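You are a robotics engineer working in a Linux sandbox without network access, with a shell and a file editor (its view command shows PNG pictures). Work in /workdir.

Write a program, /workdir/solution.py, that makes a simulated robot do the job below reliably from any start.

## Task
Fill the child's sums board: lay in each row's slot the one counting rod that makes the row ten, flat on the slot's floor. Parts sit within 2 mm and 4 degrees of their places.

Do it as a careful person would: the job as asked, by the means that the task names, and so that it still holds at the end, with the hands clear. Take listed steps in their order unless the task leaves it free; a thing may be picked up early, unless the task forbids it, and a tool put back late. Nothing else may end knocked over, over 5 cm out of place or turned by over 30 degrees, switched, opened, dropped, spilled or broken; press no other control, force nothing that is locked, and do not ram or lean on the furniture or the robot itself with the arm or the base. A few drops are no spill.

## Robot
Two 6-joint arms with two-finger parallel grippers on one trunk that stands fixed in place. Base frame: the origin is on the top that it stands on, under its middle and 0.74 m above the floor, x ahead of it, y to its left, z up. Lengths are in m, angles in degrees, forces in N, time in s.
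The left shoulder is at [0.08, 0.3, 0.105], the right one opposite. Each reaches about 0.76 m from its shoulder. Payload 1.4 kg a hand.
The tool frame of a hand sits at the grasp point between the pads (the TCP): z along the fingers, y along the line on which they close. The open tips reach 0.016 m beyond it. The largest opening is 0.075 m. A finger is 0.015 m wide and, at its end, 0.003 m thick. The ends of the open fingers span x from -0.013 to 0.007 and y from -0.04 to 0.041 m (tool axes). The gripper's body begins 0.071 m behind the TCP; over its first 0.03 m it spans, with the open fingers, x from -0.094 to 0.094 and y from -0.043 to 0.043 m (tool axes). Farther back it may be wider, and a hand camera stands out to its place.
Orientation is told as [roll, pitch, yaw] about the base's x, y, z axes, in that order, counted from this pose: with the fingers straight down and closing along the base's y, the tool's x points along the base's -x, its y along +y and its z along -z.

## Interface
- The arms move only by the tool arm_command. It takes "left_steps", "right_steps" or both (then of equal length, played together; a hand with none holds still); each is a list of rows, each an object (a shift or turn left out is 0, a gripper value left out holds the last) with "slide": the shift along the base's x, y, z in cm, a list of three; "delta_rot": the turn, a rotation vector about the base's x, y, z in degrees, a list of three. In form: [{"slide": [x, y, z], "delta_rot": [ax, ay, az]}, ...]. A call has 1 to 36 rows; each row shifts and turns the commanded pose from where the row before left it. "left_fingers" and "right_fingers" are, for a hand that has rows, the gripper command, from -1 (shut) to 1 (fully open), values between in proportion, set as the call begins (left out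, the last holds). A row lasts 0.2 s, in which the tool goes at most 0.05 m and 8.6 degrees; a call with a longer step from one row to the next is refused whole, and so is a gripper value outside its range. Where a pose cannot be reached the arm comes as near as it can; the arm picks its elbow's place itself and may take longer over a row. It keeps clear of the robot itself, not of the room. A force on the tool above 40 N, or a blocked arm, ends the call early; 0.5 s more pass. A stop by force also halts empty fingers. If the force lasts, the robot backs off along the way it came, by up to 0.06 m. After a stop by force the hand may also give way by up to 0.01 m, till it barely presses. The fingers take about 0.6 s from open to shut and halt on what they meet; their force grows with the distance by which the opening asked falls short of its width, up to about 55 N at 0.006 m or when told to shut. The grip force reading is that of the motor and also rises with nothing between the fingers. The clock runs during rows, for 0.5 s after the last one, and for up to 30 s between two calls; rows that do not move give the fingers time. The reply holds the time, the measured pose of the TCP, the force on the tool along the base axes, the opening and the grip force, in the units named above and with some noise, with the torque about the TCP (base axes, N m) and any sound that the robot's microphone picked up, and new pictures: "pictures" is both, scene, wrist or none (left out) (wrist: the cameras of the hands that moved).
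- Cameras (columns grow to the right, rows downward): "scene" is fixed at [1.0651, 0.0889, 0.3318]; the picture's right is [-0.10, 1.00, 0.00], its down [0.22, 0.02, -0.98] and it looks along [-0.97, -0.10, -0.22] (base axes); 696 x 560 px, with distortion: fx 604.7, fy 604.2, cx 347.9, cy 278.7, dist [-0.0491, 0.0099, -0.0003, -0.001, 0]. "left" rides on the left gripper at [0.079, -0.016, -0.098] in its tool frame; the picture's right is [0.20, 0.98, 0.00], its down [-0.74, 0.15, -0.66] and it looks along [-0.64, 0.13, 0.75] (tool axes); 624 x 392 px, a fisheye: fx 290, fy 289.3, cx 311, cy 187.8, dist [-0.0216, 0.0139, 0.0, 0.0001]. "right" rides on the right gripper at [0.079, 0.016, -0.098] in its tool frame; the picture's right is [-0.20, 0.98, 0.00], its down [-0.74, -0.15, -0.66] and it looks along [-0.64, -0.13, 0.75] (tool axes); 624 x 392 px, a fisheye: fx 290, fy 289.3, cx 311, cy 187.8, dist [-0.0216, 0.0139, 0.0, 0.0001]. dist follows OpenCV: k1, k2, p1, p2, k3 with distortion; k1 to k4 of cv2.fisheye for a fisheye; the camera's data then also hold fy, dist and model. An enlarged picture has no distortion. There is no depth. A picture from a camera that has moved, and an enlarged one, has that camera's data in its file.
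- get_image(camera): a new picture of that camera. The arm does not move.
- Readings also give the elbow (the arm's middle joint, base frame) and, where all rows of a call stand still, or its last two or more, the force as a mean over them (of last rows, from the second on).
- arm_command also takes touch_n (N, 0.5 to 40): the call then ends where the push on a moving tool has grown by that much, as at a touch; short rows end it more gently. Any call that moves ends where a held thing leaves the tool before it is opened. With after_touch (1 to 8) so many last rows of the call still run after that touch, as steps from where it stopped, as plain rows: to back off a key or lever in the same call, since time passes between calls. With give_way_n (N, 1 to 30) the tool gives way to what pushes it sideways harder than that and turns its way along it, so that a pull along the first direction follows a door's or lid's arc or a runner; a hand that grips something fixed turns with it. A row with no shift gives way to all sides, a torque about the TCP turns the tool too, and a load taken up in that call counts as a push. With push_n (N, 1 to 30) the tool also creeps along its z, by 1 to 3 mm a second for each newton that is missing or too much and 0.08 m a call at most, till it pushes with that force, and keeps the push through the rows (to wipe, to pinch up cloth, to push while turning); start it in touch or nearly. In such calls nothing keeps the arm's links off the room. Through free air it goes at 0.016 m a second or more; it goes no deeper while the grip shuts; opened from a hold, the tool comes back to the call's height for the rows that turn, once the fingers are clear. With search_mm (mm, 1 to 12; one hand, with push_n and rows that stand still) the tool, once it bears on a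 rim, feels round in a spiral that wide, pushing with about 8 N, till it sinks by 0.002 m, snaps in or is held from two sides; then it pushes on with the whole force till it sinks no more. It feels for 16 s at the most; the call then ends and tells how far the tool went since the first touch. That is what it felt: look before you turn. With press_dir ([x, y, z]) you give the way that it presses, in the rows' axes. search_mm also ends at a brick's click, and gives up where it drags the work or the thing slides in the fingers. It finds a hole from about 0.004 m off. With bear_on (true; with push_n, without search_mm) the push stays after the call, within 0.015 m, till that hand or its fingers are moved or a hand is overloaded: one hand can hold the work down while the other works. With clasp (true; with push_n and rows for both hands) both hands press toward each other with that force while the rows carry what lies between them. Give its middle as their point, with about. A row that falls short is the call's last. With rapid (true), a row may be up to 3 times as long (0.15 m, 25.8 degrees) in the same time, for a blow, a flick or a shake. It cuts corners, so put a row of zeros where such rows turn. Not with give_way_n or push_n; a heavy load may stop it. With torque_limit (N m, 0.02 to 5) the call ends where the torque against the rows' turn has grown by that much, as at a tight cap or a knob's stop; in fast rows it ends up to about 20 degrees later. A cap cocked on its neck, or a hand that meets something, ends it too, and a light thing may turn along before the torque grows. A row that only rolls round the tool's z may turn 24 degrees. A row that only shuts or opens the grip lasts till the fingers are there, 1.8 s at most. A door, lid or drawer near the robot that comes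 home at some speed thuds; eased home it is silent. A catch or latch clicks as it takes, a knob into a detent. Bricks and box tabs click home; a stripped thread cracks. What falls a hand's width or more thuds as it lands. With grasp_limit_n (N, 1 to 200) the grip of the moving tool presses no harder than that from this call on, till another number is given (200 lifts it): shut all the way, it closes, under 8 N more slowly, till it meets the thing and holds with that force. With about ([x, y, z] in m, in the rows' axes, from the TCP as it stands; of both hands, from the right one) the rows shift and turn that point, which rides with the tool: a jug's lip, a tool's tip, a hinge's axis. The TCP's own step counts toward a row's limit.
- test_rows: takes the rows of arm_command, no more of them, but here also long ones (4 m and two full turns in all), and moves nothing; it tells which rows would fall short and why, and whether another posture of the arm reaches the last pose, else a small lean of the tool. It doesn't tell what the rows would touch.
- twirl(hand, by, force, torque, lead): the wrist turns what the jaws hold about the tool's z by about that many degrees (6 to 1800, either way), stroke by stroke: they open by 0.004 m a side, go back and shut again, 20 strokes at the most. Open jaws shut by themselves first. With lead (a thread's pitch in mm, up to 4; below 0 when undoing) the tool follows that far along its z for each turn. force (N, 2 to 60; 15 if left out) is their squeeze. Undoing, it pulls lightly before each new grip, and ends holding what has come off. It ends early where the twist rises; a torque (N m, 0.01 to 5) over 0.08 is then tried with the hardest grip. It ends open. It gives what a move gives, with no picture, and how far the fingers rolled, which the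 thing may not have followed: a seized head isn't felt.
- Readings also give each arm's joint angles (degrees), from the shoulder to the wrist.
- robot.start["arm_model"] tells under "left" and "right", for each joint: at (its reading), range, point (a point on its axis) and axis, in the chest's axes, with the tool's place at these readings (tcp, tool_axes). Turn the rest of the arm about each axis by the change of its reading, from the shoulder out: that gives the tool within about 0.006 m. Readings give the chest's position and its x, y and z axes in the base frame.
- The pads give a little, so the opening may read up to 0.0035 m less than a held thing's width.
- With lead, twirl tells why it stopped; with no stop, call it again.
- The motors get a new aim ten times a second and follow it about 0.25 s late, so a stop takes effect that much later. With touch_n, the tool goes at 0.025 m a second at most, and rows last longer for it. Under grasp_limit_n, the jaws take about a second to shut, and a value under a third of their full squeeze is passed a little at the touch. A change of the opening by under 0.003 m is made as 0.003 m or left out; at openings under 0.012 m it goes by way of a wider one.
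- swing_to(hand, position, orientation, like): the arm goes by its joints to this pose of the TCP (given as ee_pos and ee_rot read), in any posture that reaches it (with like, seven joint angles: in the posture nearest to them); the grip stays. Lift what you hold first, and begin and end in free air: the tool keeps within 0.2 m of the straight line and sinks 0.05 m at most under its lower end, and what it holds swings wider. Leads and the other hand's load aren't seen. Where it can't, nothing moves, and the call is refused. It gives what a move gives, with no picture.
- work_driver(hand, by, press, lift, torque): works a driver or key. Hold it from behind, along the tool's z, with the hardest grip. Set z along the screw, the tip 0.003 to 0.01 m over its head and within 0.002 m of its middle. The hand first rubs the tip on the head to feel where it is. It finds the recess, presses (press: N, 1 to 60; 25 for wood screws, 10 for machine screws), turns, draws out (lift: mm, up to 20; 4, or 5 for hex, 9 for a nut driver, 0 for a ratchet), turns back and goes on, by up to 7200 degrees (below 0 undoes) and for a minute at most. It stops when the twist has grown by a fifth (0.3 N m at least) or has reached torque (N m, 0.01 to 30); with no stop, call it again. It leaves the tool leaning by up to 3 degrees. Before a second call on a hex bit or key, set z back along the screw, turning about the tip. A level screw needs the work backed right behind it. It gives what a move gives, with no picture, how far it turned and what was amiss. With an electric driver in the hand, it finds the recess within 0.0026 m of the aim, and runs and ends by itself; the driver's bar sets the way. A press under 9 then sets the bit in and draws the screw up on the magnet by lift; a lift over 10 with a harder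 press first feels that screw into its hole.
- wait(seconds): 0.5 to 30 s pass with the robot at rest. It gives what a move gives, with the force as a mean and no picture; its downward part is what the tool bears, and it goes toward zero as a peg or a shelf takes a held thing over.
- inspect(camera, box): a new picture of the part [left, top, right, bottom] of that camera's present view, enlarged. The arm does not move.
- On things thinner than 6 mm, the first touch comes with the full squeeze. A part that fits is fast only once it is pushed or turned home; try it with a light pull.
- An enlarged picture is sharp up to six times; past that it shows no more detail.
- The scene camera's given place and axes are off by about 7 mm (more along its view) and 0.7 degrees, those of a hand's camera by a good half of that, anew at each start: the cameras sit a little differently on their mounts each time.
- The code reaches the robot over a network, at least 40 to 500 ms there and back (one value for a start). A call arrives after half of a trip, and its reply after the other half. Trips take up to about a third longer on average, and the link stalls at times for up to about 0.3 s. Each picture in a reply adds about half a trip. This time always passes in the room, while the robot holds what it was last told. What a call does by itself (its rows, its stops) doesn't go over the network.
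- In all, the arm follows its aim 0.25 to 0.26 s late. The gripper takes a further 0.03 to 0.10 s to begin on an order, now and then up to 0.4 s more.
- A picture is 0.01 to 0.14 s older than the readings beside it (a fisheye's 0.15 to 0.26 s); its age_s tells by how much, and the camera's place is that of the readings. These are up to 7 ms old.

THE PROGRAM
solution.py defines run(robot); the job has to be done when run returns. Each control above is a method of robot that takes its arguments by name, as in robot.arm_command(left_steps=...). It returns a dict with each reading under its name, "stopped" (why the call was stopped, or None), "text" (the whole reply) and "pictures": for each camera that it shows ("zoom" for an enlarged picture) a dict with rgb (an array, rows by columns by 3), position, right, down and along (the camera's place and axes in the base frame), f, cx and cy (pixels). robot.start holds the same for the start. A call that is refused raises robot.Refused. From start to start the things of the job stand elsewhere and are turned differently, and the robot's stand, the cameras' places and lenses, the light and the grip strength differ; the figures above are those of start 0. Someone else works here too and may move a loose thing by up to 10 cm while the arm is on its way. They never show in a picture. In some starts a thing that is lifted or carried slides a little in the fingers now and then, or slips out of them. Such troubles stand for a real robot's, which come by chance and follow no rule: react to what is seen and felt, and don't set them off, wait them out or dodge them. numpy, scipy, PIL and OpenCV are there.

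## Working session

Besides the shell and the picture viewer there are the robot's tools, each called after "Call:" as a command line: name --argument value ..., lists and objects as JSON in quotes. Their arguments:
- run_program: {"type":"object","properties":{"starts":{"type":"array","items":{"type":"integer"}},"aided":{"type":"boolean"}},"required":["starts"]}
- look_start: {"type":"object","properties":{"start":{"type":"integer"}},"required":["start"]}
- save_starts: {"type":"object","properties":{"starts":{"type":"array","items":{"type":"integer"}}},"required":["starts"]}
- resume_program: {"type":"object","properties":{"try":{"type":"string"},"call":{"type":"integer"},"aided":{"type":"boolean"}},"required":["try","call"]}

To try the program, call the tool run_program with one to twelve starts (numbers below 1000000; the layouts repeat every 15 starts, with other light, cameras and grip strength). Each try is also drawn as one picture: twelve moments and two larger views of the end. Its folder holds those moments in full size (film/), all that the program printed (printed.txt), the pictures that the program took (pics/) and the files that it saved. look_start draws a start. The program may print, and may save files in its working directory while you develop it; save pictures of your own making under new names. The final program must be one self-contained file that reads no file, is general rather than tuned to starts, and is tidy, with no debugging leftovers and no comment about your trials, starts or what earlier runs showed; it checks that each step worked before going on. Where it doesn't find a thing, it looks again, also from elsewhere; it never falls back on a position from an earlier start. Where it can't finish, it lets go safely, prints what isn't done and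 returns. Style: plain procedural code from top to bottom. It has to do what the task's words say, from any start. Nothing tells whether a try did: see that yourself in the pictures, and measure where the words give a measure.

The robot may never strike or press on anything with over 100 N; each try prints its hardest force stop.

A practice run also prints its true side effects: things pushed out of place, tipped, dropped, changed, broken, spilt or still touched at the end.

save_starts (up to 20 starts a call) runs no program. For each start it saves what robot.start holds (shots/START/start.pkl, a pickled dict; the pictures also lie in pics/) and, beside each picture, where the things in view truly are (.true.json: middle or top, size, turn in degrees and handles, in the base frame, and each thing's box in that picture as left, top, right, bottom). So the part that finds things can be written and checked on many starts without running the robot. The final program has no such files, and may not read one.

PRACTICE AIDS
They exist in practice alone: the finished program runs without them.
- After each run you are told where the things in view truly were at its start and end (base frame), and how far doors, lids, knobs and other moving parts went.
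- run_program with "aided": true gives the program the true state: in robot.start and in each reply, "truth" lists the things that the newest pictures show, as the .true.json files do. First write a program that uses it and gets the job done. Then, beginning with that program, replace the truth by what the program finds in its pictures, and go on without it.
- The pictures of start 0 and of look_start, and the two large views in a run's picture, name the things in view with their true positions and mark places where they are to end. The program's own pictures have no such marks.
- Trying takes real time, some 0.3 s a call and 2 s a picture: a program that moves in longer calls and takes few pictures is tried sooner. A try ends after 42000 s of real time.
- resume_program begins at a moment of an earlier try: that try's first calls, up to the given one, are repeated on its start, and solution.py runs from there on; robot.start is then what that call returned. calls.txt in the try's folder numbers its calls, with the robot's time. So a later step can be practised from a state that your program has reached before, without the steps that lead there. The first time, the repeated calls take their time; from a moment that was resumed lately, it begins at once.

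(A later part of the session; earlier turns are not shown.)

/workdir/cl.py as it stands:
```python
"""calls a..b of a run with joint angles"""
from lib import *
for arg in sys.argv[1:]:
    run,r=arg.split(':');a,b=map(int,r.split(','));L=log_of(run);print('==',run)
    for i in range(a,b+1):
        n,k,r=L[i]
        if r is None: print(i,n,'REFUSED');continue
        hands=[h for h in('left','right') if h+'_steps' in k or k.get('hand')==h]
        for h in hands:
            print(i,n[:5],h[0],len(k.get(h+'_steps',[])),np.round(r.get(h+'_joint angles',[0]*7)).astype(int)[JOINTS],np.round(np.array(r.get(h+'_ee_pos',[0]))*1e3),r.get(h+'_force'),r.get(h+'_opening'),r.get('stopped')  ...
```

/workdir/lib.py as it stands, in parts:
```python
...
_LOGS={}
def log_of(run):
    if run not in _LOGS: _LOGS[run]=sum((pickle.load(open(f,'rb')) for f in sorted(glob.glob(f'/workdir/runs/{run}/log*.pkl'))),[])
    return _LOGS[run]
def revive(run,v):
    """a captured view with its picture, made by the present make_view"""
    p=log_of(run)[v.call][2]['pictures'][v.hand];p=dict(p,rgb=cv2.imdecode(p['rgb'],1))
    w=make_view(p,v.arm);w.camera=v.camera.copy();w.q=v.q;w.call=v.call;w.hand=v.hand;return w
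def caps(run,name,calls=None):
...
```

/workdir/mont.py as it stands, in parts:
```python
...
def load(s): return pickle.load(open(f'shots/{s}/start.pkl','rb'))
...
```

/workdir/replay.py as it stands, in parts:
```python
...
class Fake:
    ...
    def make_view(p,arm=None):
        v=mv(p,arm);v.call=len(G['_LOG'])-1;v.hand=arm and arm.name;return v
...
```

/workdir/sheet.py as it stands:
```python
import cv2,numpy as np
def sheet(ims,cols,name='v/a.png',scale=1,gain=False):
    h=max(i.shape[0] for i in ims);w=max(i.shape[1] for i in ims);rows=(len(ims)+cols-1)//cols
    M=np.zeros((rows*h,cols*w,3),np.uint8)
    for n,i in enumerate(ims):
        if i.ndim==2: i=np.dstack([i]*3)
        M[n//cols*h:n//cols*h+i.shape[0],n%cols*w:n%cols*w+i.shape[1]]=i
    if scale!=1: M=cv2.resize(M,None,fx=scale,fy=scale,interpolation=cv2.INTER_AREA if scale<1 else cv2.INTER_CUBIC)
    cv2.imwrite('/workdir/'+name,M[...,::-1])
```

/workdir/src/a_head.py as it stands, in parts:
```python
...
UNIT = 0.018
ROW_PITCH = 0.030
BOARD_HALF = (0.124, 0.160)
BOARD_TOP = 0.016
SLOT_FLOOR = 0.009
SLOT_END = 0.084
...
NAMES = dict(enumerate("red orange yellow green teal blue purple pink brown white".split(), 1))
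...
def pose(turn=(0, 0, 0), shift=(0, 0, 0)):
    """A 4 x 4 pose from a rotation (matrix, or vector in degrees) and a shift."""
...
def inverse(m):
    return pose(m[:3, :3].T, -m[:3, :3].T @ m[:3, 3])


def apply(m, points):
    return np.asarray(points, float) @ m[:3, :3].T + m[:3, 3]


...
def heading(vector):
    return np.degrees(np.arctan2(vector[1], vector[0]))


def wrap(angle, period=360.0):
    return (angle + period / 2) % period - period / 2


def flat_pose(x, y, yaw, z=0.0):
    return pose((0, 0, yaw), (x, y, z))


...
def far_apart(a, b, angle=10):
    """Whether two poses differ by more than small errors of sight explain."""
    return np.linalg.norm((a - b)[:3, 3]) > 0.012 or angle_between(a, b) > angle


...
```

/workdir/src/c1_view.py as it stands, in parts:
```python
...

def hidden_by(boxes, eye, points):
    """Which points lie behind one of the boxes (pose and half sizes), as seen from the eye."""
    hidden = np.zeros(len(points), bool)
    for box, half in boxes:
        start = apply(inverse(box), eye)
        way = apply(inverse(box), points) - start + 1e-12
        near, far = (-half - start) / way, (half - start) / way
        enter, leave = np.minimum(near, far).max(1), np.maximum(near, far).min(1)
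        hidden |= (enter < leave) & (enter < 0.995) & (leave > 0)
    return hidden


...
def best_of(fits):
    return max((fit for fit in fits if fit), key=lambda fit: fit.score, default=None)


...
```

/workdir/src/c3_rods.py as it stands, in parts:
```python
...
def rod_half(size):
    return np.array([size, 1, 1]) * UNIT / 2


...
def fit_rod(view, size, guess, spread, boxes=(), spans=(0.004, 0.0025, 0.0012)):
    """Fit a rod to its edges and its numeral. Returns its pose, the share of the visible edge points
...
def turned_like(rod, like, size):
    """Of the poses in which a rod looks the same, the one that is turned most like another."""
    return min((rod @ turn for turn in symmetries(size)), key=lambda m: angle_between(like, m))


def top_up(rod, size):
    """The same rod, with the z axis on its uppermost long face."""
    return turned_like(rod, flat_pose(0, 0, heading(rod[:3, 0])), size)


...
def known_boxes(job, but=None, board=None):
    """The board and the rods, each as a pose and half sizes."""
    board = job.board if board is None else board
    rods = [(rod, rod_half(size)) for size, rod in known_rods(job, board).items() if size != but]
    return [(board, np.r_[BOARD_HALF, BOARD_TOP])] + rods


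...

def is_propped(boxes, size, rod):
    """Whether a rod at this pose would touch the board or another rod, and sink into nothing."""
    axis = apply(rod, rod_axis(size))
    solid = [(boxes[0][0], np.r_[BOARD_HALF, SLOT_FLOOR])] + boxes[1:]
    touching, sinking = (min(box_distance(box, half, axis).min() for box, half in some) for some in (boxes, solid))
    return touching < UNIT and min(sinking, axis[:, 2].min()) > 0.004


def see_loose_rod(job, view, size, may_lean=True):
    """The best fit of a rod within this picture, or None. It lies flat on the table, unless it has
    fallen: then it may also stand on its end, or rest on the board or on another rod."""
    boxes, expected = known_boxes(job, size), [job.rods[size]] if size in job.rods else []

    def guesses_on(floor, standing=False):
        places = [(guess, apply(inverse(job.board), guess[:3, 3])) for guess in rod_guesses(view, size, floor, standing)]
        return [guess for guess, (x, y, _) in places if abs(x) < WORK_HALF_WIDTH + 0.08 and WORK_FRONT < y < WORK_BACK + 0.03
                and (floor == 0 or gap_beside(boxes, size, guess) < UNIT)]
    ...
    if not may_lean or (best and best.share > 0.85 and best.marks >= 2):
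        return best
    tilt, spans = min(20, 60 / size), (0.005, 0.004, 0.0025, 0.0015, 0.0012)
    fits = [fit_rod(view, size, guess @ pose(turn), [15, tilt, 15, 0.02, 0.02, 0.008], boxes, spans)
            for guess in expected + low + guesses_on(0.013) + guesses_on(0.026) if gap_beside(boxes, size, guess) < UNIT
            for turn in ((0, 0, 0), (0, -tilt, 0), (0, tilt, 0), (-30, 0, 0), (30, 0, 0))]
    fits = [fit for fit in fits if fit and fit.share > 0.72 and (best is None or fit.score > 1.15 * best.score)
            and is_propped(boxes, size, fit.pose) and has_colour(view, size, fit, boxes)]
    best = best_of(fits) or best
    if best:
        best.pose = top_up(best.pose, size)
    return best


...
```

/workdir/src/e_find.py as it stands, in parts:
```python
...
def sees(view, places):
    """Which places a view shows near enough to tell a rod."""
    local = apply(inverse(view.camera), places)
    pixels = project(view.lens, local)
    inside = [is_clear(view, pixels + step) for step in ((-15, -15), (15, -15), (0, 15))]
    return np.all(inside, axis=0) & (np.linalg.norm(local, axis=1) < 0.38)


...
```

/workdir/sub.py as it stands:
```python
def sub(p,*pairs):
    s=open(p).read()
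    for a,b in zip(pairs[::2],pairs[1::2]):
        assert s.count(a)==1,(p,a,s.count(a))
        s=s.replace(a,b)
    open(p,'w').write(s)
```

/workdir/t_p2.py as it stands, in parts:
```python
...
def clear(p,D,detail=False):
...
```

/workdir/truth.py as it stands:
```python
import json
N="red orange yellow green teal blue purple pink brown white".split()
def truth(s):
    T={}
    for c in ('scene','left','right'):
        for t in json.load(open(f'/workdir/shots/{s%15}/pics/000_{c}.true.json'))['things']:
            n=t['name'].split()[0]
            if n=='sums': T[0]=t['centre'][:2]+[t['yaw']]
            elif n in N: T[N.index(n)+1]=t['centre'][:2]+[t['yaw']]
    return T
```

```bash
cd /workdir && python ev.py '017_start28' | sed 's/ns[0-9]*#[0-9]* //g; s/\.0\b//g; s/follow #[0-9]* [0-9]* moved set_down; set_down [0-9]* #[0-9]* True;/sd/' | cut -c1-200 | head -60
```

```text
===== 017_start28
board #8 6 [299.5, 297.2, 89.1]; find #11 [1, 2, 3, 4, 5, 6, 7, 8, 9, 10] missing [] fingers [5, 4]; 
10#13 l c-0 p0 r0 x55 g g g g OK OK 
9#32 l c0.2 p0 r0 x55 DROP[33,-107,25 y-3 t90] 
9#47 l c10.7 p0 r0 x12 SHIFT tip [-58, 0] [262, 102] 0; sd 
7#73 l c0.2 p0 r0 x55 others moved #75; NOT TAKEN 7 #75 False; 
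3#130 l c1.8 p16 r0 x27 DROP[90,68,25 y3 t90] 
3#145 l c8.2 p0 r0 x40 SHIFT tip [-58, 0] [232, 42] 0; others moved #146; NOT TAKEN 3 #146 False; 
3#147 l c8.4 p0 r0 x40 SHIFT tip [-58, 0] [232, 42] 0; sd 
1#172 l c1.8 p16 r0 x9 DROP[47,75,21 y-95 t49] 
1#186 l c8.7 p-24 r0 x9 SHIFT tip [-58, 0] [300, 218] 0; follow #187 1 moved take_rod; NOT TAKEN 1 #187 False; 
1#188 l c9.7 p-8 r0 x9 SHIFT tip [-58, 0] [300, 218] 0; follow #189 1 moved take_rod; NOT TAKEN 1 #189 False; 
1#190 l c14.6 p-24 r0 x9 SHIFT tip [-58, 0] [300, 218] 0; follow #191 1 moved take_rod; NOT TAKEN 1 #191 False; 
1#192 l c13.4 p0 r16 x9 follow #193 1 moved take_rod; NOT TAKEN 1 #193 False; 
1#194 l c21.8 p8 r-24 x9 follow #195 1 moved take_rod; NOT TAKEN 1 #195 False; 
9#196 l c7 p0 r0 x55 SHIFT tip [-58, 0] [292, 192] 1; follow #197 9 moved take_rod; NOT TAKEN 9 #197 False; 
3#212 l c7 p0 r0 x27 SHIFT tip [-58, 0] [292, 192] 1; sd 
3#224 l c7 p0 r0 x27 SHIFT tip [-58, 0] [292, 192] 2; sd 
3#235 l c9.7 p0 r0 x27 g g g g g NOT SEATED 3 #249 put_in; put_in failed #249; slid #251 [0, -10.8, 0, 1.3, 0, 2.7]; g g NOT SEATED 3 #256 put_in; put_in failed #256; g NOT SEATED 3 #262 put_in; put_i
1#285 l c1.9 p24 r0 x9 follow #286 1 moved take_rod; NOT TAKEN 1 #286 False; 
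1#287 l c6.9 p8 r0 x9 follow #289 1 moved reach_down; reach_down failed #289; NOT TAKEN 1 #291 False; 
1#292 l c14.2 p24 r0 x9 follow #293 1 moved take_rod; NOT TAKEN 1 #293 False; 
1#294 l c11.6 p8 r0 x9 follow #295 1 moved take_rod; NOT TAKEN 1 #295 False; 
1#296 l c6 p8 r8 x9 follow #297 1 moved take_rod; NOT TAKEN 1 #297 False; 
1#298 l c10.3 p0 r0 x9 follow #299 1 moved take_rod; NOT TAKEN 1 #299 False; 
3#300 l c-0.2 p0 r0 x27 follow #301 3 moved take_rod; NOT TAKEN 3 #301 False; 
3#302 l c-0.2 p0 r0 x27 g g NOT SEATED 3 #314 put_in; put_in failed #314; slid #316 [0, -12.2, 0, -1, 0, 1.9]; g NOT SEATED 3 #320 put_in; put_in failed #320; g NOT SEATED 3 #326 put_in; put_in failed
3#350 l c3.8 p8 r0 x27 g g g g NOT SEATED 3 #364 put_in; put_in failed #364; slid #366 [0, -12, 0, -0.8, 0, 1.6]; g NOT SEATED 3 #370 put_in; put_in failed #370; g g NOT SEATED 3 #377 put_in; put_in f
3#403 l c6.9 p-8 r0 x27 g slid #411 [0, -10.8, 0, 2.7, 0, 1.8]; g g slid #413 [0, -11.6, 0, 1.3, 0, 1.1]; g g g line_up failed #416; g g g g g g line_up failed #424; g g g g g g line_up failed #432; g
3#457 l c10.9 p-16 r0 x27 g slid #466 [0, -11.6, 0, 2.6, 0, 1]; g g g g g line_up failed #471; slid #473 [0, -7.3, 0, -2, 0, -1.4]; g g g g g g line_up failed #479; g g slid #483 [0, -12.9, 0, -2, 0, 
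3#504 l c14 p16 r0 x27 reach_down failed #508; NOT TAKEN 3 #510 False; 
1#511 l c9.2 p8 r0 x9 follow #512 1 UNSEEN take_rod; NOT TAKEN 1 #514 False; 
1#514 NO GRIP find #515 [1] missing [] fingers [5, 5]; 
1#517 l c13.2 p8 r0 x9 follow #518 1 moved take_rod; NOT TAKEN 1 #518 False; 
1#519 l c11.4 p8 r0 x9 reach_down failed #525; NOT TAKEN 1 #527 False; 
1#528 l c13.7 p8 r0 x9 follow #529 1 moved take_rod; NOT TAKEN 1 #529 False; 
1#530 l c14.3 p24 r8 x9 reach_down failed #533; NOT TAKEN 1 #535 False; 
1#536 l c16 p16 r0 x9 follow #537 1 moved take_rod; NOT TAKEN 1 #537 False; 
3#538 l c17.5 p0 r8 x27 g g g g g g line_up failed #551; g g g g g g line_up failed #559; g g g g NOT SEATED 3 #568 put_in; put_in failed #568; slid #570 [0, 12.7, 0, -1, 0, 3.9]; g g g g g g line_up 
3#594 l c-0.2 p0 r0 x27 g g g g g g line_up failed #607; g g g g g g line_up failed #615; g g slid #619 [0, -10.7, 0, 2.1, 0, 1.3]; g g g g line_up failed #623; g g g g g NOT SEATED 3 #633 put_in; put
3#651 l c20.6 p0 r-8 x27 reach_down failed #654; NOT TAKEN 3 #656 False; 
3#657 l c23.6 p0 r-8 x27 reach_down failed #660; NOT TAKEN 3 #662 False; 
3#663 l c24 p0 r0 x27 reach_down failed #666; NOT TAKEN 3 #668 False; 
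3#669 l c28 p-8 r0 x27 reach_down failed #672; NOT TAKEN 3 #674 False; 
1#675 l c15.4 p16 r0 x9 follow #676 1 moved take_rod; NOT TAKEN 1 #676 False; 
1#677 l c15.5 p8 r0 x9 reach_down failed #680; NOT TAKEN 1 #682 False; 
1#683 l c15.6 p16 r0 x9 follow #684 1 moved take_rod; NOT TAKEN 1 #684 False; 
1#685 l c18.2 p8 r0 x9 follow #686 1 moved take_rod; NOT TAKEN 1 #686 False; 
1#687 l c19.2 p8 r0 x9 follow #688 1 moved take_rod; NOT TAKEN 1 #688 False; 
1#689 l c20.3 p24 r0 x9 follow #690 1 moved take_rod; NOT TAKEN 1 #690 False; 
3#691 l c7.8 p24 r0 x27 reach_down failed #694; NOT TAKEN 3 #696 False; 
3#697 l c11.4 p24 r8 x27 g g g g g g line_up failed #710; g g g g g g line_up failed #718; g g NOT SEATED 3 #725 put_in; put_in failed #725; g g OK NOT SEATED 3 #735 lay_rod; 
3#740 l c11.9 p8 r0 x27 follow #741 3 moved take_rod; NOT TAKEN 3 #741 False; 
3#742 l c30.9 p-74 r0 x12 SHIFT tip [0, -47] [255, 50] 0; follow #743 3 UNSEEN take_rod; NOT TAKEN 3 #745 False; 
3#745 NO GRIP find #746 [3] missing [] fingers [5, 5]; 
3#748 l c10 p8 r-8 x27 follow #750 3 moved take_rod; NOT TAKEN 3 #750 False; 
3#751 l c11.6 p24 r0 x27 follow #752 3 moved take_rod; NOT TAKEN 3 #752 False; 
3#753 l c11.5 p8 r0 x27 follow #754 3 moved take_rod; NOT TAKEN 3 #754 False; 
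3#755 l c8.8 p-8 r0 x12 g slid #763 [0, 12.3, 0, -4.5, 0, -1.6]; g g g g g line_up failed #768; g g g NOT SEATED 3 #778 lay_rod; 
3#783 l c11.9 p8 r0 x27 follow #784 3 moved take_rod; NOT TAKEN 3 #784 False; 
```

```bash
cd /workdir && cat t_l5.py wp.py tt.py; export OMP_NUM_THREADS=1; (timeout 560 python replay.py 017_start28 > /tmp/r1 2>&1 &) ; python wp.py 017_start28 187,189,191,286 2
```

```text
from lib import *
import lib
ims=[]
def explain(run,c,size):
  for c,a,r,by in caps(run,'see_loose_rod',[c]):
    job,v,k=a[:3]
    if k!=size: continue
    v=revive(run,v);fr=lib.fit_rod;tr=[]
    def s(view,size,guess,spread,boxes=(),*x,**kw):
        f=fr(view,size,guess,spread,boxes,*x,**kw);tr.append((guess,spread,boxes,x,f));return f
    lib.fit_rod=s;out=see_loose_rod(job,v,k,*a[3:]);lib.fit_rod=fr
    T=truth(int(run.split('start')[1]));e=flat_pose(*T[k][:3],UNIT/2)
    print(run,c,k,by,'old',r and mm(inverse(e)@turned_like(r.pose,e,k)),'new',out and mm(inverse(e)@turned_like(out.pose,e,k)),len(tr))
    n=0
    for g,sp,b,x,f in tr:
        if not x or (f and n<3):
            n+=bool(x);o=find_numeral(v,k,g,1)
            print('   ','lean' if x else 'flat',mm(inverse(e)@turned_like(g,e,k)).round(),o and round(o*1e3),f and (mm(inverse(e)@turned_like(f.pose,e,k)).round(),round(float(f.share),2),int(f.marks),round(f.score),bool(has_colour(v,k,f,b))))
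    im=cv2.resize(u8(v),None,fx=1.2,fy=1.2)
    if r: outline(im,v,r.pose,rod_half(k),(0,255,0),1.2)
    if out: outline(im,v,out.pose,rod_half(k),(255,0,255),1.2)
    cv2.putText(im,f'{run} #{c}',(5,20),0,.6,(255,255,0),2);ims.append(im)
for x in sys.argv[1:]:
    run,cs,k=x.split(':')
    for c in cs.split(','): explain(run,int(c),int(k))
sheet(ims,2)
from lib import *
L=log_of(sys.argv[1])
ims=[]
for n in sys.argv[2].split(','):
    for k,p in L[int(n)][2]['pictures'].items():
        if k=='scene': continue
        im=cv2.imdecode(p['rgb'],1).copy();cv2.putText(im,'#'+n+k[0],(5,20),0,.6,(255,255,0),2);ims.append(im)
sheet(ims,int(sys.argv[3]) if len(sys.argv)>3 else 3,scale=float(sys.argv[4]) if len(sys.argv)>4 else 1)
from lib import *
for x in sys.argv[1:]:
    run,cs,k=x.split(':');a,b=map(int,cs.split(','));L=log_of(run);print('==',x)
    for i in range(a,b+1):
        n,kw,r=L[i]
        if r is None or 't' not in r: continue
        hand='left' if 'left_steps' in kw or kw.get('hand')=='left' or kw.get('camera')=='left' else 'right'
        T={t['name'].split()[0]:t for t in r.get('truth',[])};t=T.get(NAMES[int(k)])
        print(i,n[:5],hand[0],len(kw.get(hand+'_steps',[])),'t',r['t'],'tcp',np.round(np.array(r[hand+'_ee_pos'])*1e3).astype(int),'op',round(r[hand+'_opening']*1e3,1),'gf',r[hand+'_grasp_force'],r.get('sound',''),'PIC' if r['pictures'] else '',t and r['pictures'] and (np.round(np.array(t['centre'])*1e3).astype(int),t['yaw'],t['tilt'],t['foot_top_z']) or '')
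```

View /workdir/v/a.png

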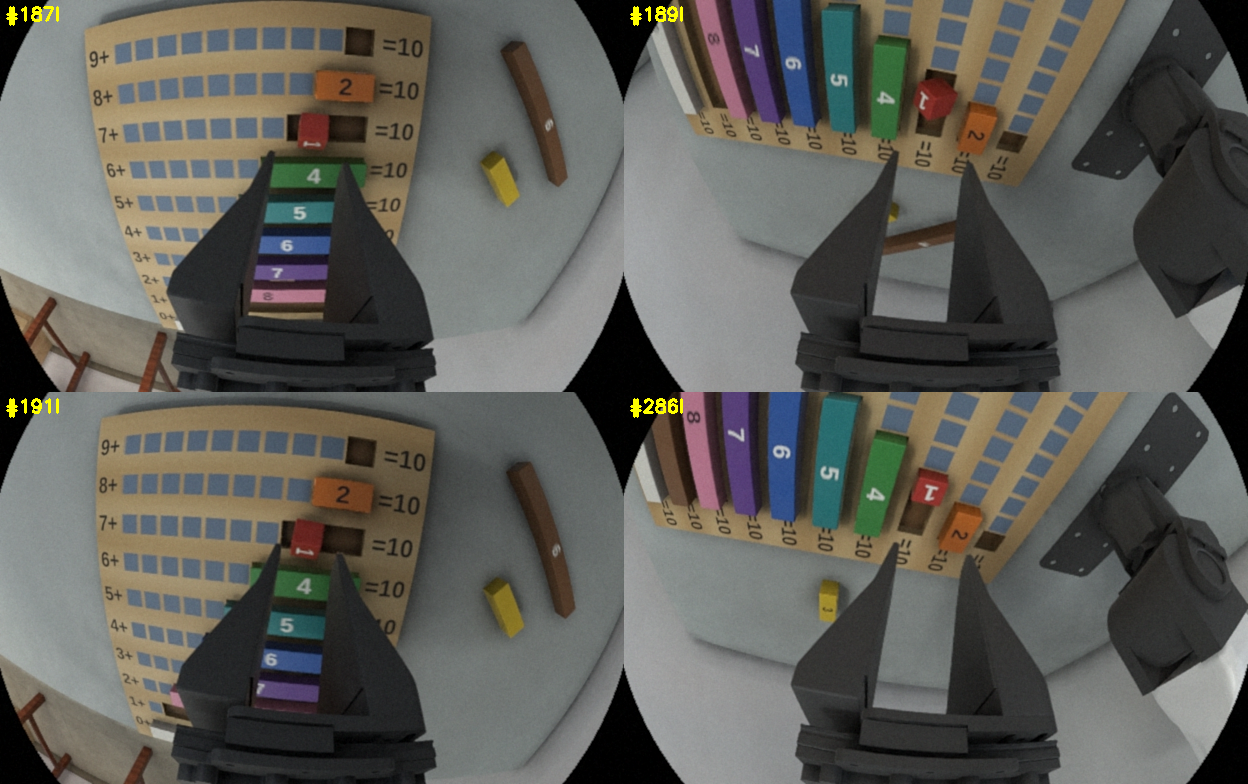

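```bash
cd /workdir && awk '/ROD 3 #403/,/ROD 3 #457/' runs/017_start28/notes.txt | cut -c1-150 | head -24;  awk '/ROD 3 #594/,/ROD 3 #651/' runs/017_start28/notes.txt | cut -c1-150 | head -16; python cl.py 017_start28:601,607; python - <<'E'
import sys;sys.path.insert(0,'/workdir')
from lib import *
L=log_of('017_start28');print([t for t in L[187][2]['truth'] if 'red' in t['name']])
E
cat /tmp/r1
```

```text
ROD 3 #403 t 0 ('left', 6.9, 'turn', [0, 0, 0], 'pitch', -8, 'roll', 0, 'reach', 27, 'open', 32, (180, 1))
 took 3 #409 (16.9, [0.0, 0.2, 0.0, 0.2, 0.0, 0.4])
  glide #411 near [-7.0, -7.2, 7.4] far [-6.1, 13.2] rp [15.7, 6.2] TRUE [-5, -4, 19] 9 15 16
  !! slid #411 [0.0, -10.8, 0.0, 2.7, 0.0, 1.8]
  glide #412 near [-4.2, -7.7, 10.1] far [-6.5, 15.2] rp [14.9, 5.5] TRUE [-5, -3, 21] 10 17 15
  glide #413 near [-7.7, -8.7, 7.0] far [-7.4, 13.1] rp [15.7, 6.7] TRUE [-8, -4, 18] 8 15 16
  !! slid #413 [0.0, -11.6, 0.0, 1.3, 0.0, 1.1]
  glide #414 near [-7.2, -9.8, 9.3] far [-8.4, 15.6] rp [16.3, 6.9] TRUE [-8, -5, 20] 10 17 16
  glide #415 near [-8.4, -7.7, 8.4] far [-6.8, 14.5] rp [15.0, 6.6] TRUE [-8, -6, 20] 10 16 14
  glide #416 near [-10.4, -9.6, 6.9] far [-8.6, 13.6] rp [15.9, 7.2] TRUE [-10, -6, 19] 9 15 15
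  !! line_up failed #416
  glide #419 near [-8.0, -3.1, 6.4] far [-1.5, 12.5] rp [14.8, 6.7] TRUE [-8, -1, 19] 9 15 15
  glide #420 near [-9.6, -4.9, 6.7] far [-3.6, 13.3] rp [14.8, 7.1] TRUE [-10, -1, 19] 9 14 14
  glide #421 near [-10.9, -4.3, 6.7] far [-3.4, 13.7] rp [14.5, 7.5] TRUE [-11, -1, 19] 9 14 14
  glide #422 near [-12.1, -4.6, 6.6] far [-3.6, 13.9] rp [14.7, 7.9] TRUE [-11, -1, 19] 9 14 14
  glide #423 near [-12.1, -5.0, 6.7] far [-3.6, 14.1] rp [14.9, 8.0] TRUE [-11, -1, 19] 9 14 14
  glide #424 near [-12.2, -4.4, 6.5] far [-3.3, 14.0] rp [14.6, 8.1] TRUE [-11, -1, 19] 9 14 14
  !! line_up failed #424
  glide #427 near [-12.8, -5.7, 6.1] far [-4.1, 13.4] rp [15.1, 8.0] TRUE [-13, -3, 19] 9 15 15
  glide #428 near [-13.5, -6.0, 6.4] far [-4.8, 14.1] rp [15.0, 8.3] TRUE [-13, -3, 19] 9 14 15
  glide #429 near [-11.7, -5.7, 6.8] far [-4.1, 14.0] rp [15.0, 7.9] TRUE [-10, -2, 19] 9 15 14
  glide #430 near [-11.4, -5.2, 6.5] far [-4.3, 13.7] rp [15.2, 7.7] TRUE [-12, 0, 19] 9 15 15
  glide #431 near [-11.7, -4.8, 7.3] far [-4.1, 14.3] rp [14.1, 7.4] TRUE [-12, -1, 19] 9 15 14
  glide #432 near [-10.6, -6.6, 7.0] far [-5.4, 13.8] rp [15.6, 7.3] TRUE [-11, -1, 19] 9 15 15
ROD 3 #594 t 0 ('left', -0.2, 'turn', [0, 0, 0], 'pitch', 0, 'roll', 0, 'reach', 27, 'open', 32, (0, -1))
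 took 3 #600 (16.9, [0.0, 1.1, 0.0, -4.4, 0.0, 2.0])
  glide #602 near [6.3, -5.8, 8.4] far [-4.9, 10.9] rp [15.7, 2.8] TRUE [9, -3, 20] 10 15 106
  glide #603 near [4.7, -5.9, 8.7] far [-5.9, 11.5] rp [15.0, 2.9] TRUE [8, -3, 20] 10 16 105
  glide #604 near [4.1, -7.1, 8.5] far [-6.0, 11.4] rp [15.1, 3.3] TRUE [6, -2, 20] 9 16 105
  glide #605 near [3.4, -6.0, 8.8] far [-5.2, 11.9] rp [15.1, 3.3] TRUE [6, -2, 20] 9 16 105
  glide #606 near [3.3, -5.6, 8.7] far [-5.6, 12.0] rp [15.2, 3.4] TRUE [6, -2, 20] 9 16 105
  glide #607 near [2.4, -6.6, 8.9] far [-6.0, 12.1] rp [15.3, 3.5] TRUE [5, -3, 20] 9 16 105
  !! line_up failed #607
  glide #610 near [-5.0, 1.9, 7.6] far [3.1, 12.9] rp [13.5, 5.7] TRUE [-1, 4, 20] 9 17 104
  glide #611 near [-4.3, -0.6, 8.2] far [-0.2, 13.6] rp [14.1, 5.7] TRUE [-1, 4, 20] 9 17 104
  glide #612 near [-4.6, -0.1, 8.0] far [0.2, 13.4] rp [14.1, 5.7] TRUE [-1, 4, 20] 9 17 104
  glide #613 near [-4.5, -0.0, 8.2] far [0.4, 13.5] rp [14.0, 5.6] TRUE [-1, 3, 20] 9 17 104
  glide #614 near [-4.5, -0.3, 8.1] far [0.2, 13.4] rp [14.1, 5.6] TRUE [-1, 3, 20] 9 17 104
  glide #615 near [-4.5, -0.5, 8.0] far [0.1, 13.2] rp [14.0, 5.6] TRUE [-1, 3, 20] 9 16 104
  !! line_up failed #615
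== 017_start28
601 arm_c l 22 [ -8  -7 126  79  82 -99] [220. 344.  66.] [2.3, -0.6, -0.7] 0.0169  
602 arm_c l 8 [ -7  -5 129  73  88 -98] [224. 360.  48.] [0.3, 1.2, 9.0] 0.0169  
603 arm_c l 5 [ -8  -6 130  72  87 -99] [225. 358.  48.] [1.2, 1.3, 10.0] 0.0169  
604 arm_c l 5 [ -7  -6 129  72  87 -98] [225. 356.  47.] [-0.9, 2.6, 12.1] 0.0169  
605 arm_c l 4 [ -7  -6 129  72  87 -98] [225. 356.  47.] [-0.3, 2.1, 13.2] 0.0169  
606 arm_c l 4 [ -7  -6 129  72  87 -99] [225. 356.  47.] [0.2, 1.3, 15.1] 0.0169  
607 arm_c l 4 [ -7  -6 129  72  87 -98] [225. 355.  47.] [0.4, 2.3, 13.4] 0.0169  
[{'name': 'red counting rod', 'centre': [0.223, 0.343, 0.021], 'size': [0.018, 0.018, 0.018], 'yaw': -6.0, 'tilt': 49, 'foot_top_z': [0.008, 0.034]}]
```

```bash
cd /workdir && ls caps; export OMP_NUM_THREADS=1; python replay.py 017_start24 017_start25 017_start26 > /tmp/r2 2>&1; cat /tmp/r1 /tmp/r2
```

```text
012_start2.pkl
013_start5.pkl
013_start6.pkl
013_start7.pkl
014_start0.pkl
014_start1.pkl
014_start10.pkl
014_start11.pkl
014_start12.pkl
014_start13.pkl
014_start3.pkl
014_start9.pkl
015_start17.pkl
015_start19.pkl
015_start20.pkl
Still running in the background as job /tmp/bash_jobs.1000/85b26de5ef80 (pid 3907).
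```

```bash
cd /workdir && export OMP_NUM_THREADS=1; cat /tmp/r1 /tmp/r2; ls caps | grep 017; pgrep -fa replay; ls caps | grep -q 017_start28 || (nohup python replay.py 017_start28 > /tmp/r1 2>&1 &); sleep 500; cat /tmp/r1 /tmp/r2
```

```text
Not done: the red rod is not in row 9.
Not done: the yellow rod is not in row 7.
017_start28 1424
017_start24.pkl
017_start25.pkl
017_start28.pkl
Not done: the red rod is not in row 9.
Not done: the yellow rod is not in row 7.
017_start28 1424
All ten rods were seen lying in their slots.
017_start24 721
All ten rods were seen lying in their slots.
017_start25 619
All ten rods were seen lying in their slots.
017_start26 485
```

```bash
cd /workdir && export OMP_NUM_THREADS=1; (nohup python replay.py 016_start21 016_start22 016_start23 > /tmp/r3 2>&1 &); cat > mk_fb.py <<'E'
"""bench of views of rods that do not lie flat on the table"""
from lib import *
import lib,os
B=pickle.load(open('fb.pkl','rb')) if os.path.exists('fb.pkl') else []
for run in sys.argv[1:]:
    B=[b for b in B if b['run']!=run];L=log_of(run);seen=[]
    for c,a,r,by in caps(run,'see_loose_rod'):
        job,v,k=a[:3]
        if len(a)>3 and not a[3]: continue
        T={t['name'].split()[0]:t for t in L[v.call][2].get('truth',[])}
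        if NAMES[k] not in T or 'sums' not in T: continue
        t,b=T[NAMES[k]],T['sums']
        if t['centre'][2]<0.011: continue
        p=apply(inverse(flat_pose(*b['centre'][:2],b['yaw'])),t['centre'])
        if any(k==k2 and np.linalg.norm(p-p2)<0.003 and not far_apart(v.camera,cam) for k2,p2,cam in seen) or sum(k==k2 and np.linalg.norm(p-p2)<0.003 for k2,p2,cam in seen)>=5: continue
        w=revive(run,v)
        if not sees(w,apply(job.board,p)[None])[0]: continue
        seen.append((k,p,v.camera))
        B.append(dict(run=run,c=c,k=k,job=job,v=v,pic=L[v.call][2]['pictures'][v.hand],p=p,yaw=t['yaw']-b['yaw'],tilt=t['tilt'],tall=t['foot_top_z'][1]-t['foot_top_z'][0],by=by))
    lib._LOGS.clear();print(run,len(B))
pickle.dump(B,open('fb.pkl','wb'))
E
cat > t_fb.py <<'E'
from lib import *
B=pickle.load(open('fb.pkl','rb'))
def view_of(b):
    p=dict(b['pic'],rgb=cv2.imdecode(b['pic']['rgb'],1));w=make_view(p,b['v'].arm);w.camera=b['v'].camera.copy();return w
def err(b,m):
    k=b['k'];m=inverse(b['job'].board)@m;d=(m[:3,3]-b['p'])*1e3
    return d,(wrap(heading(m[:3,0])-b['yaw'],180 if k>1 else 90) if abs(m[2,0])<.9 else 0),(2*np.abs(m[2,:3])@rod_half(k)-b['tall'])*1e3
if __name__=='__main__':
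    n=bad=none=0;t0=time.time();E=[]
    for i,b in list(enumerate(B))[int(sys.argv[1])::int(sys.argv[2])]:
        f=see_loose_rod(b['job'],view_of(b),b['k']);n+=1
        head=f"{i} {b['run'][1:]}#{b['c']} k{b['k']} z{b['p'][2]*1e3:.0f} t{b['tilt']} h{b['tall']*1e3:.0f} d{np.linalg.norm(apply(b['job'].board,b['p'])-b['v'].camera[:3,3])*1e3:.0f}"
        if f is None: none+=1;print(head,'NONE');continue
        d,y,h=err(b,f.pose);E.append(np.linalg.norm(d))
        if np.linalg.norm(d)>5 or abs(y)>10 or abs(h)>6: bad+=1;print(head,d.round(),round(y),round(h),round(float(f.share),2),f.marks)
    print(n,'bad',bad,'none',none,'median',np.median(E).round(1),'s/fit',round((time.time()-t0)/n,2))
E
python mk_fb.py 014_start11 014_start3 015_start17 015_start19 015_start20 017_start24 017_start25 017_start26 017_start28 && python t_fb.py 0 1
```

```text
014_start11 5
014_start3 5
015_start17 11
015_start19 24
015_start20 31
017_start24 35
017_start25 44
017_start26 50
017_start28 84
1 14_start11#145 k2 z18 t90 h36 d308 NONE
24 15_start20#74 k9 z21 t89 h43 d231 [-7.  2. -1.] 4 -15 0.96 1
25 15_start20#76 k9 z21 t89 h43 d183 [-0.  2.  3.] 1 -8 0.93 2
27 15_start20#106 k8 z21 t86 h41 d212 [ 4.  5. 13.] 2 -17 0.95 1
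28 15_start20#108 k8 z21 t86 h41 d197 [ 4.  1. 10.] 1 -16 0.99 3
30 15_start20#115 k8 z21 t86 h41 d181 [4. 1. 7.] 1 -13 0.97 3
31 17_start24#27 k10 z17 t174 h35 d277 [44. -5. 18.] -2 -5 0.75 2
32 17_start24#31 k10 z17 t174 h35 d180 [10. -3. -3.] -2 -10 0.97 1
33 17_start24#33 k10 z17 t174 h35 d185 [1. 2. 4.] -2 -8 1.0 1
34 17_start24#35 k10 z17 t174 h35 d199 [-6.  5.  7.] -2 -9 1.0 2
36 17_start25#135 k5 z25 t90 h18 d218 [-2. -1.  9.] 2 12 0.95 2
37 17_start25#137 k5 z25 t90 h18 d187 [ 2. -2.  3.] -1 17 0.96 2
40 17_start25#170 k4 z25 t0 h18 d306 [-1. -6. -7.] 0 1 1.0 3
44 17_start26#96 k6 z19 t88 h38 d192 [ 1.  1. 10.] 1 -10 0.96 2
54 17_start28#185 k1 z21 t49 h26 d266 [-6. -2. 10.] -4 -1 0.86 3
55 17_start28#187 k1 z21 t49 h26 d191 [-0.  3. 10.] 3 -6 0.94 3
60 17_start28#288 k1 z18 t0 h18 d174 [-1. -1.  8.] -4 4 0.95 3
61 17_start28#289 k1 z18 t0 h18 d161 [4. 1. 1.] -1 8 0.94 3
63 17_start28#295 k1 z18 t0 h18 d183 [-3. -1. 14.] 1 5 1.0 3
65 17_start28#518 k1 z18 t0 h18 d183 [-4. -2. 10.] 1 2 0.95 3
69 17_start28#676 k1 z18 t0 h18 d187 [-2.  0.  4.] 1 2 1.0 3
70 17_start28#678 k1 z18 t0 h18 d177 [-3.  0.  8.] 0 2 1.0 3
74 17_start28#741 k3 z23 t90 h29 d162 [13.  0. 31.] 0 25 0.56 2
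75 17_start28#743 k3 z23 t90 h29 d210 NONE
76 17_start28#746 k3 z23 t90 h29 d308 [-4. -1. 10.] 8 3 1.0 2
78 17_start28#752 k3 z23 t90 h29 d175 [ 3. -1.  2.] -1 -7 0.76 2
84 bad 24 none 2 median 2.7 s/fit 1.49
```

```bash
cd /workdir && export OMP_NUM_THREADS=1; cp -r src src_bak_017; cat /tmp/r3; python - <<'E'
from sub import sub
s=open('src/c3_rods.py').read()
i=s.index('def is_propped');j=s.index('def see_loose_rod')
s=s[:i]+'''def ground(job, size, points):
    """The height of what lies under these points: the table, the board, a slot's floor or another rod."""
    x, y, _ = apply(inverse(job.board), points).T
    row = np.clip(np.round(5.5 - y / ROW_PITCH), 1, 10)
    slot = (np.abs(y - (5.5 - row) * ROW_PITCH) < UNIT / 2) & (x < SLOT_END) & (x > SLOT_END - row * UNIT)
    heights = [np.where(slot, SLOT_FLOOR, BOARD_TOP) * (np.abs(x) < BOARD_HALF[0]) * (np.abs(y) < BOARD_HALF[1])]
    for rod, half in known_boxes(job, size)[1:]:
        enter, leave = crossing(rod, half, points * (1, 1, 0), points * (1, 1, 0) + (0, 0, 1))
        heights.append(leave * (enter < leave))
    return np.max(heights, axis=0)


def rested(job, size, place, yaw, roll):
    """The pose in which a rod lies lowest over this place, and the same with the slope left out."""
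    skin = np.array(list(product(np.linspace(-1, 1, 4 * size + 1), (-1, 0, 1), (-1, 0, 1)))) * (rod_half(size) - 0.0025)
    points = apply(flat_pose(*place[:2], yaw) @ pose((roll, 0, 0)), skin)
    slopes = np.linspace(-0.8, 0.8, 161)
    heights = (ground(job, size, points) - points[:, 2] - np.outer(slopes, skin[:, 0])).max(1) + 0.0025
    pitch = -np.degrees(np.arctan(slopes[heights.argmin()]))
    return flat_pose(*place[:2], yaw, heights.min()) @ pose((0, pitch, 0)) @ pose((roll, 0, 0))


def resting_poses(job, view, size, rod):
    """One picture tells a rod's distance and tilt only roughly. These are the poses along the same
    line of sight in which it would rest on something, flat or on an edge."""
    eye, middle = view.camera[:3, 3], rod[:3, 3]
    heights = np.arange(0.007, 0.046, 0.002)
    places = eye + np.outer((heights - eye[2]) / (middle[2] - eye[2]), middle - eye)
    for axis, roll in product(range(1 + (size == 1)), (0, 45, -22, 22)):
        poses = [rested(job, size, place, heading(rod[:3, axis]), roll) for place in places]
        misses = np.abs([m[2, 3] for m in poses] - heights)
        yield from (poses[i] for i in np.flatnonzero((misses == ndimage.minimum_filter(misses, 3)) & (misses < 0.003)))


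'''+s[i:]
open('src/c3_rods.py','w').write(s)
sub('src/c1_view.py','''def hidden_by(boxes, eye, points):
    """Which points lie behind one of the boxes (pose and half sizes), as seen from the eye."""
    hidden = np.zeros(len(points), bool)
    for box, half in boxes:
        start = apply(inverse(box), eye)
        way = apply(inverse(box), points) - start + 1e-12
        near, far = (-half - start) / way, (half - start) / way
        enter, leave = np.minimum(near, far).max(1), np.maximum(near, far).min(1)
''','''def crossing(box, half, starts, ends):
    """At which shares of their way lines enter and leave a box with this pose and these half sizes."""
    starts, ends = apply(inverse(box), starts), apply(inverse(box), ends)
    near, far = ((side * half - starts) / (ends - starts + 1e-12) for side in (-1, 1))
    return np.minimum(near, far).max(1), np.maximum(near, far).min(1)


def hidden_by(boxes, eye, points):
    """Which points lie behind one of the boxes, as seen from the eye."""
    hidden = np.zeros(len(points), bool)
    for box, half in boxes:
        enter, leave = crossing(box, half, eye, points)
''')
E
cat > t_fb2.py <<'E'
from t_fb import *
for i in map(int,sys.argv[1:]):
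    b=B[i];v=view_of(b);job,k=b['job'],b['k'];f=see_loose_rod(job,v,k)
    print(i,f"k{k} z{b['p'][2]*1e3:.0f} t{b['tilt']} h{b['tall']*1e3:.0f}",f and (np.hstack(err(b,f.pose)).round(),round(float(f.share),2),int(f.marks),round(f.score)))
    if not f: continue
    R=[]
    for g in resting_poses(job,v,k,f.pose):
        r=fit_rod(v,k,g,[3,1.5,5,0.01,0.002,0.001],known_boxes(job,k))
        if r: R.append((-r.score,f"    roll{np.degrees(np.arcsin(g[2,1])):.0f} {np.hstack(err(b,g)).round()} -> {np.hstack(err(b,r.pose)).round()} {r.share:.2f} {r.marks} {r.score:.0f}"))
    for _,l in sorted(R)[:3]: print(l)
E
python t_fb2.py 24 25 27 28 31 32 34 36 37 40 44 54 55 60 61 63 65 70 76
```

```text
24 k9 z21 t89 h43 (array([ -7.,   2.,  -1.,   4., -15.]), 0.96, 1, 142)
25 k9 z21 t89 h43 (array([-0.,  2.,  3.,  1., -8.]), 0.93, 2, 250)
    roll0 [-2.  2.  1.  1.  0.] -> [-0.  2.  0.  0. -1.] 0.92 2 240
27 k8 z21 t86 h41 (array([  4.,   5.,  13.,   2., -17.]), 0.95, 1, 138)
    roll0 [  2.   4.   5.   2. -22.] -> [  1.   3.   5.   2. -21.] 0.97 1 116
    roll-22 [  3.   4.   7.   2. -16.] -> [  1.   3.   6.   3. -17.] 0.61 1 24
    roll22 [  3.   4.   6.   2. -16.] -> [  1.   5.   7.   2. -17.] 0.59 1 21
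28 k8 z21 t86 h41 (array([  4.,   1.,  10.,   1., -16.]), 0.99, 3, 640)
    roll0 [-1. -3. -0.  1.  1.] -> [ 1.  1. -1.  0.  1.] 0.83 2 152
31 k10 z17 t174 h35 (array([44., -5., 18., -2., -5.]), 0.75, 2, 122)
32 k10 z17 t174 h35 (array([ 10.,  -3.,  -3.,  -2., -10.]), 0.97, 1, 184)
    roll0 [ 8. -2.  1. -2.  1.] -> [ 9. -1.  1. -1.  1.] 0.64 1 32
    roll-22 [ 7. -1.  3. -2.  6.] -> [ 7. -1.  3. -1.  5.] 0.60 1 30
34 k10 z17 t174 h35 (array([-6.,  5.,  7., -2., -9.]), 1.0, 2, 384)
    roll0 [ 4.  1.  1. -2.  1.] -> [ 0.  2.  1. -2.  0.] 0.73 2 110
    roll-22 [ 1.  2.  2. -2.  4.] -> [-2.  1.  3. -1.  3.] 0.65 2 81
36 k5 z25 t90 h18 (array([-2., -1.,  9.,  2., 12.]), 0.95, 2, 241)
    roll0 [ 3. -0. -0.  2. -0.] -> [ 2.  1. -0.  1.  1.] 0.89 2 210
37 k5 z25 t90 h18 (array([ 2., -2.,  3., -1., 17.]), 0.96, 2, 249)
40 k4 z25 t0 h18 (array([-1., -6., -7.,  0.,  1.]), 1.0, 3, 471)
    roll0 [-1. -1. -0.  0. -0.] -> [ 0. -1. -0.  0.  1.] 0.82 2 179
    roll22 [-0.  0.  2.  0.  5.] -> [-1. -0.  2.  1.  7.] 0.84 2 138
    roll45 [-0.  0.  3.  0.  7.] -> [-2. -0.  3.  0.  8.] 0.74 2 84
44 k6 z19 t88 h38 (array([  1.,   1.,  10.,   1., -10.]), 0.96, 2, 277)
    roll0 [-3. -1.  0.  1. -0.] -> [ 0.  0. -1. -0. -1.] 0.82 2 119
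    roll-22 [-3. -1.  2.  1.  5.] -> [ 0. -0.  1.  0.  3.] 0.70 2 88
54 k1 z21 t49 h26 (array([-6., -2., 10., -4., -1.]), 0.86, 3, 270)
    roll-22 [-2. -1.  1. -4. -3.] -> [-2. -1.  1. -3. -2.] 0.92 2 144
    roll45 [-0. -1. -0. -4. -1.] -> [-0. -1. -0. -3. -0.] 0.92 1 134
    roll0 [ 2. -0. -3. -4. -8.] -> [ 1.  1. -3. -4. -8.] 0.82 2 69
55 k1 z21 t49 h26 (array([-0.,  3., 10.,  3., -6.]), 0.94, 3, 347)
    roll22 [ 1. -0. -1.  3. -3.] -> [-0. -0. -1.  2. -2.] 0.76 3 146
    roll-22 [ 1.  0. -1.  3. -3.] -> [ 0.  0. -1.  2. -2.] 0.98 2 117
    roll45 [ 1.  0. -0.  3. -1.] -> [-0.  0. -0.  2. -0.] 0.80 1 80
60 k1 z18 t0 h18 (array([-1., -1.,  8., -4.,  4.]), 0.95, 3, 356)
    roll0 [ 3.  0.  0. -4. -0.] -> [ 1.  0.  0. -2.  0.] 1.00 3 340
    roll0 [ 3.  0.  0. -4. -0.] -> [ 1.  0. -0. -2.  0.] 1.00 3 331
    roll0 [-2. -1.  7. -4. -0.] -> [-2. -0.  7. -2.  0.] 0.82 3 194
61 k1 z18 t0 h18 (array([ 4.,  1.,  1., -1.,  8.]), 0.94, 3, 328)
    roll0 [ 5.  1.  0.  0. -0.] -> [1. 1. 0. 0. 0.] 0.96 3 289
    roll-22 [ 4.  1.  2. -1.  5.] -> [ 2.  1.  1. -1.  5.] 0.94 3 266
    roll22 [-1. -0.  4. -1.  5.] -> [-1.  0.  4.  0.  6.] 0.78 3 165
63 k1 z18 t0 h18 (array([-3., -1., 14.,  1.,  5.]), 1.0, 3, 270)
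    roll0 [ 1.  1. -0.  1. -0.] -> [-0.  1. -0.  0.  0.] 0.97 3 292
    roll0 [ 1.  1.  0.  2. -0.] -> [-0.  1. -0.  1.  0.] 0.97 3 281
    roll-22 [0. 1. 2. 2. 5.] -> [1. 1. 2. 1. 6.] 1.00 3 266
65 k1 z18 t0 h18 (array([-4., -2., 10.,  1.,  2.]), 0.95, 3, 307)
    roll0 [-0. -0.  0.  1. -0.] -> [-1. -0. -0.  2.  0.] 0.98 3 260
    roll0 [-0. -0. -0.  1. -0.] -> [-0. -0. -0.  1.  0.] 1.00 2 185
    roll22 [-1. -1.  2.  1.  5.] -> [-2. -0.  2.  2.  5.] 0.94 2 150
70 k1 z18 t0 h18 (array([-3.,  0.,  8., -0.,  2.]), 1.0, 3, 403)
    roll0 [-0.  1.  0. -0. -0.] -> [-1.  1.  0.  0.  0.] 1.00 3 304
    roll0 [-0.  1.  0. -0. -0.] -> [-1.  1. -0.  0.  0.] 1.00 3 300
    roll45 [-2.  1.  3. -0.  7.] -> [-1.  1.  2.  1.  8.] 0.89 3 245
76 k3 z23 t90 h29 (array([-4., -1., 10.,  8.,  3.]), 1.0, 2, 158)
    roll-21 [-4. -1. 11.  8.  8.] -> [-2. -1. 10.  8.  8.] 0.66 3 107
    roll0 [-4. -1. 10.  8.  5.] -> [-2. -2.  9.  9.  5.] 0.79 2 103
    roll42 [-5. -1. 12.  8. 11.] -> [-2. -2. 11.  9. 11.] 0.65 2 47
```

```bash
cd /workdir && export OMP_NUM_THREADS=1; cat /tmp/r3; python - <<'E'
from sub import sub
sub('src/c3_rods.py','''    """The pose in which a rod lies lowest over this place, and the same with the slope left out."""''','''    """The pose in which a rod that is turned like this lies lowest over a place."""''',
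'''    best = best_of(fits) or best
    if best:
        best.pose = top_up(best.pose, size)
    return best
''','''    return bring_to_rest(job, view, size, best_of(fits)) if fits else best
''',
'''def is_propped(''','''def bring_to_rest(job, view, size, fit):
    """Give a fit the resting pose that suits the picture best, with a bias to what was seen before."""
    options = [Record(pose=fit.pose, score=0)]
    for rod in resting_poses(job, view, size, fit.pose):
        option = fit_rod(view, size, rod, [3, 1.5, 5, 0.01, 0.002, 0.001], known_boxes(job, size)) or Record(pose=rod, score=1)
        if size in job.rods and not far_apart(job.rods[size], turned_like(option.pose, job.rods[size], size)):
            option.score *= 1.6
        options.append(option)
    fit.pose = top_up(best_of(options).pose, size)
    return fit


def is_propped(''')
E
sleep 120; cat /tmp/r3; python mk_fb.py 016_start21 016_start22 016_start23 && (python t_fb.py 0 2 > /tmp/o1 & python t_fb.py 1 2 > /tmp/o2; wait; sort -n /tmp/o1 /tmp/o2)
```

```text
016_start21 95Traceback (most recent call last):
  File "/workdir/mk_fb.py", line 7, in <module>
    for c,a,r,by in caps(run,'see_loose_rod'):
                    ~~~~^^^^^^^^^^^^^^^^^^^^^
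  File "/workdir/lib.py", line 26, in caps
    for n,c,a,r,by in pickle.load(open(f'/workdir/caps/{run}.pkl','rb')):
                                  ~~~~^^^^^^^^^^^^^^^^^^^^^^^^^^^^^^^^^
FileNotFoundError: [Errno 2] No such file or directory: '/workdir/caps/016_start22.pkl'
```

```bash
cd /workdir && export OMP_NUM_THREADS=1; python t_fb.py 0 1; sleep 200; cat /tmp/r3
```

```text
1 14_start11#145 k2 z18 t90 h36 d308 NONE
13 15_start19#111 k8 z25 t90 h18 d167 [-0. -2.  1.] 0 9 0.99 2
24 15_start20#74 k9 z21 t89 h43 d231 [-6.  2.  1.] 4 0 0.96 1
27 15_start20#106 k8 z21 t86 h41 d212 [1. 3. 5.] 2 -21 0.95 1
31 17_start24#27 k10 z17 t174 h35 d277 [31. -4.  2.] -2 4 0.75 2
32 17_start24#31 k10 z17 t174 h35 d180 [ 9. -1.  1.] -1 1 0.97 1
51 17_start28#49 k9 z25 t90 h18 d216 [-3. -1. -0.] 1 10 0.96 2
74 17_start28#741 k3 z23 t90 h29 d162 [13.  0. 31.] 0 25 0.56 2
75 17_start28#743 k3 z23 t90 h29 d210 NONE
76 17_start28#746 k3 z23 t90 h29 d308 [-2. -1. 10.] 8 8 1.0 2
78 17_start28#752 k3 z23 t90 h29 d175 [ 4. -1.  3.] -1 7 0.76 2
79 17_start28#784 k3 z30 t89 h42 d162 [2. 2. 5.] 1 -5 1.0 2
80 17_start28#786 k3 z30 t89 h42 d164 [2. 3. 4.] 2 -4 1.0 2
84 bad 11 none 2 median 1.6 s/fit 1.66
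All ten rods were seen lying in their slots.
016_start21 756
All ten rods were seen lying in their slots.
016_start22 514
All ten rods were seen lying in their slots.
016_start23 471
```

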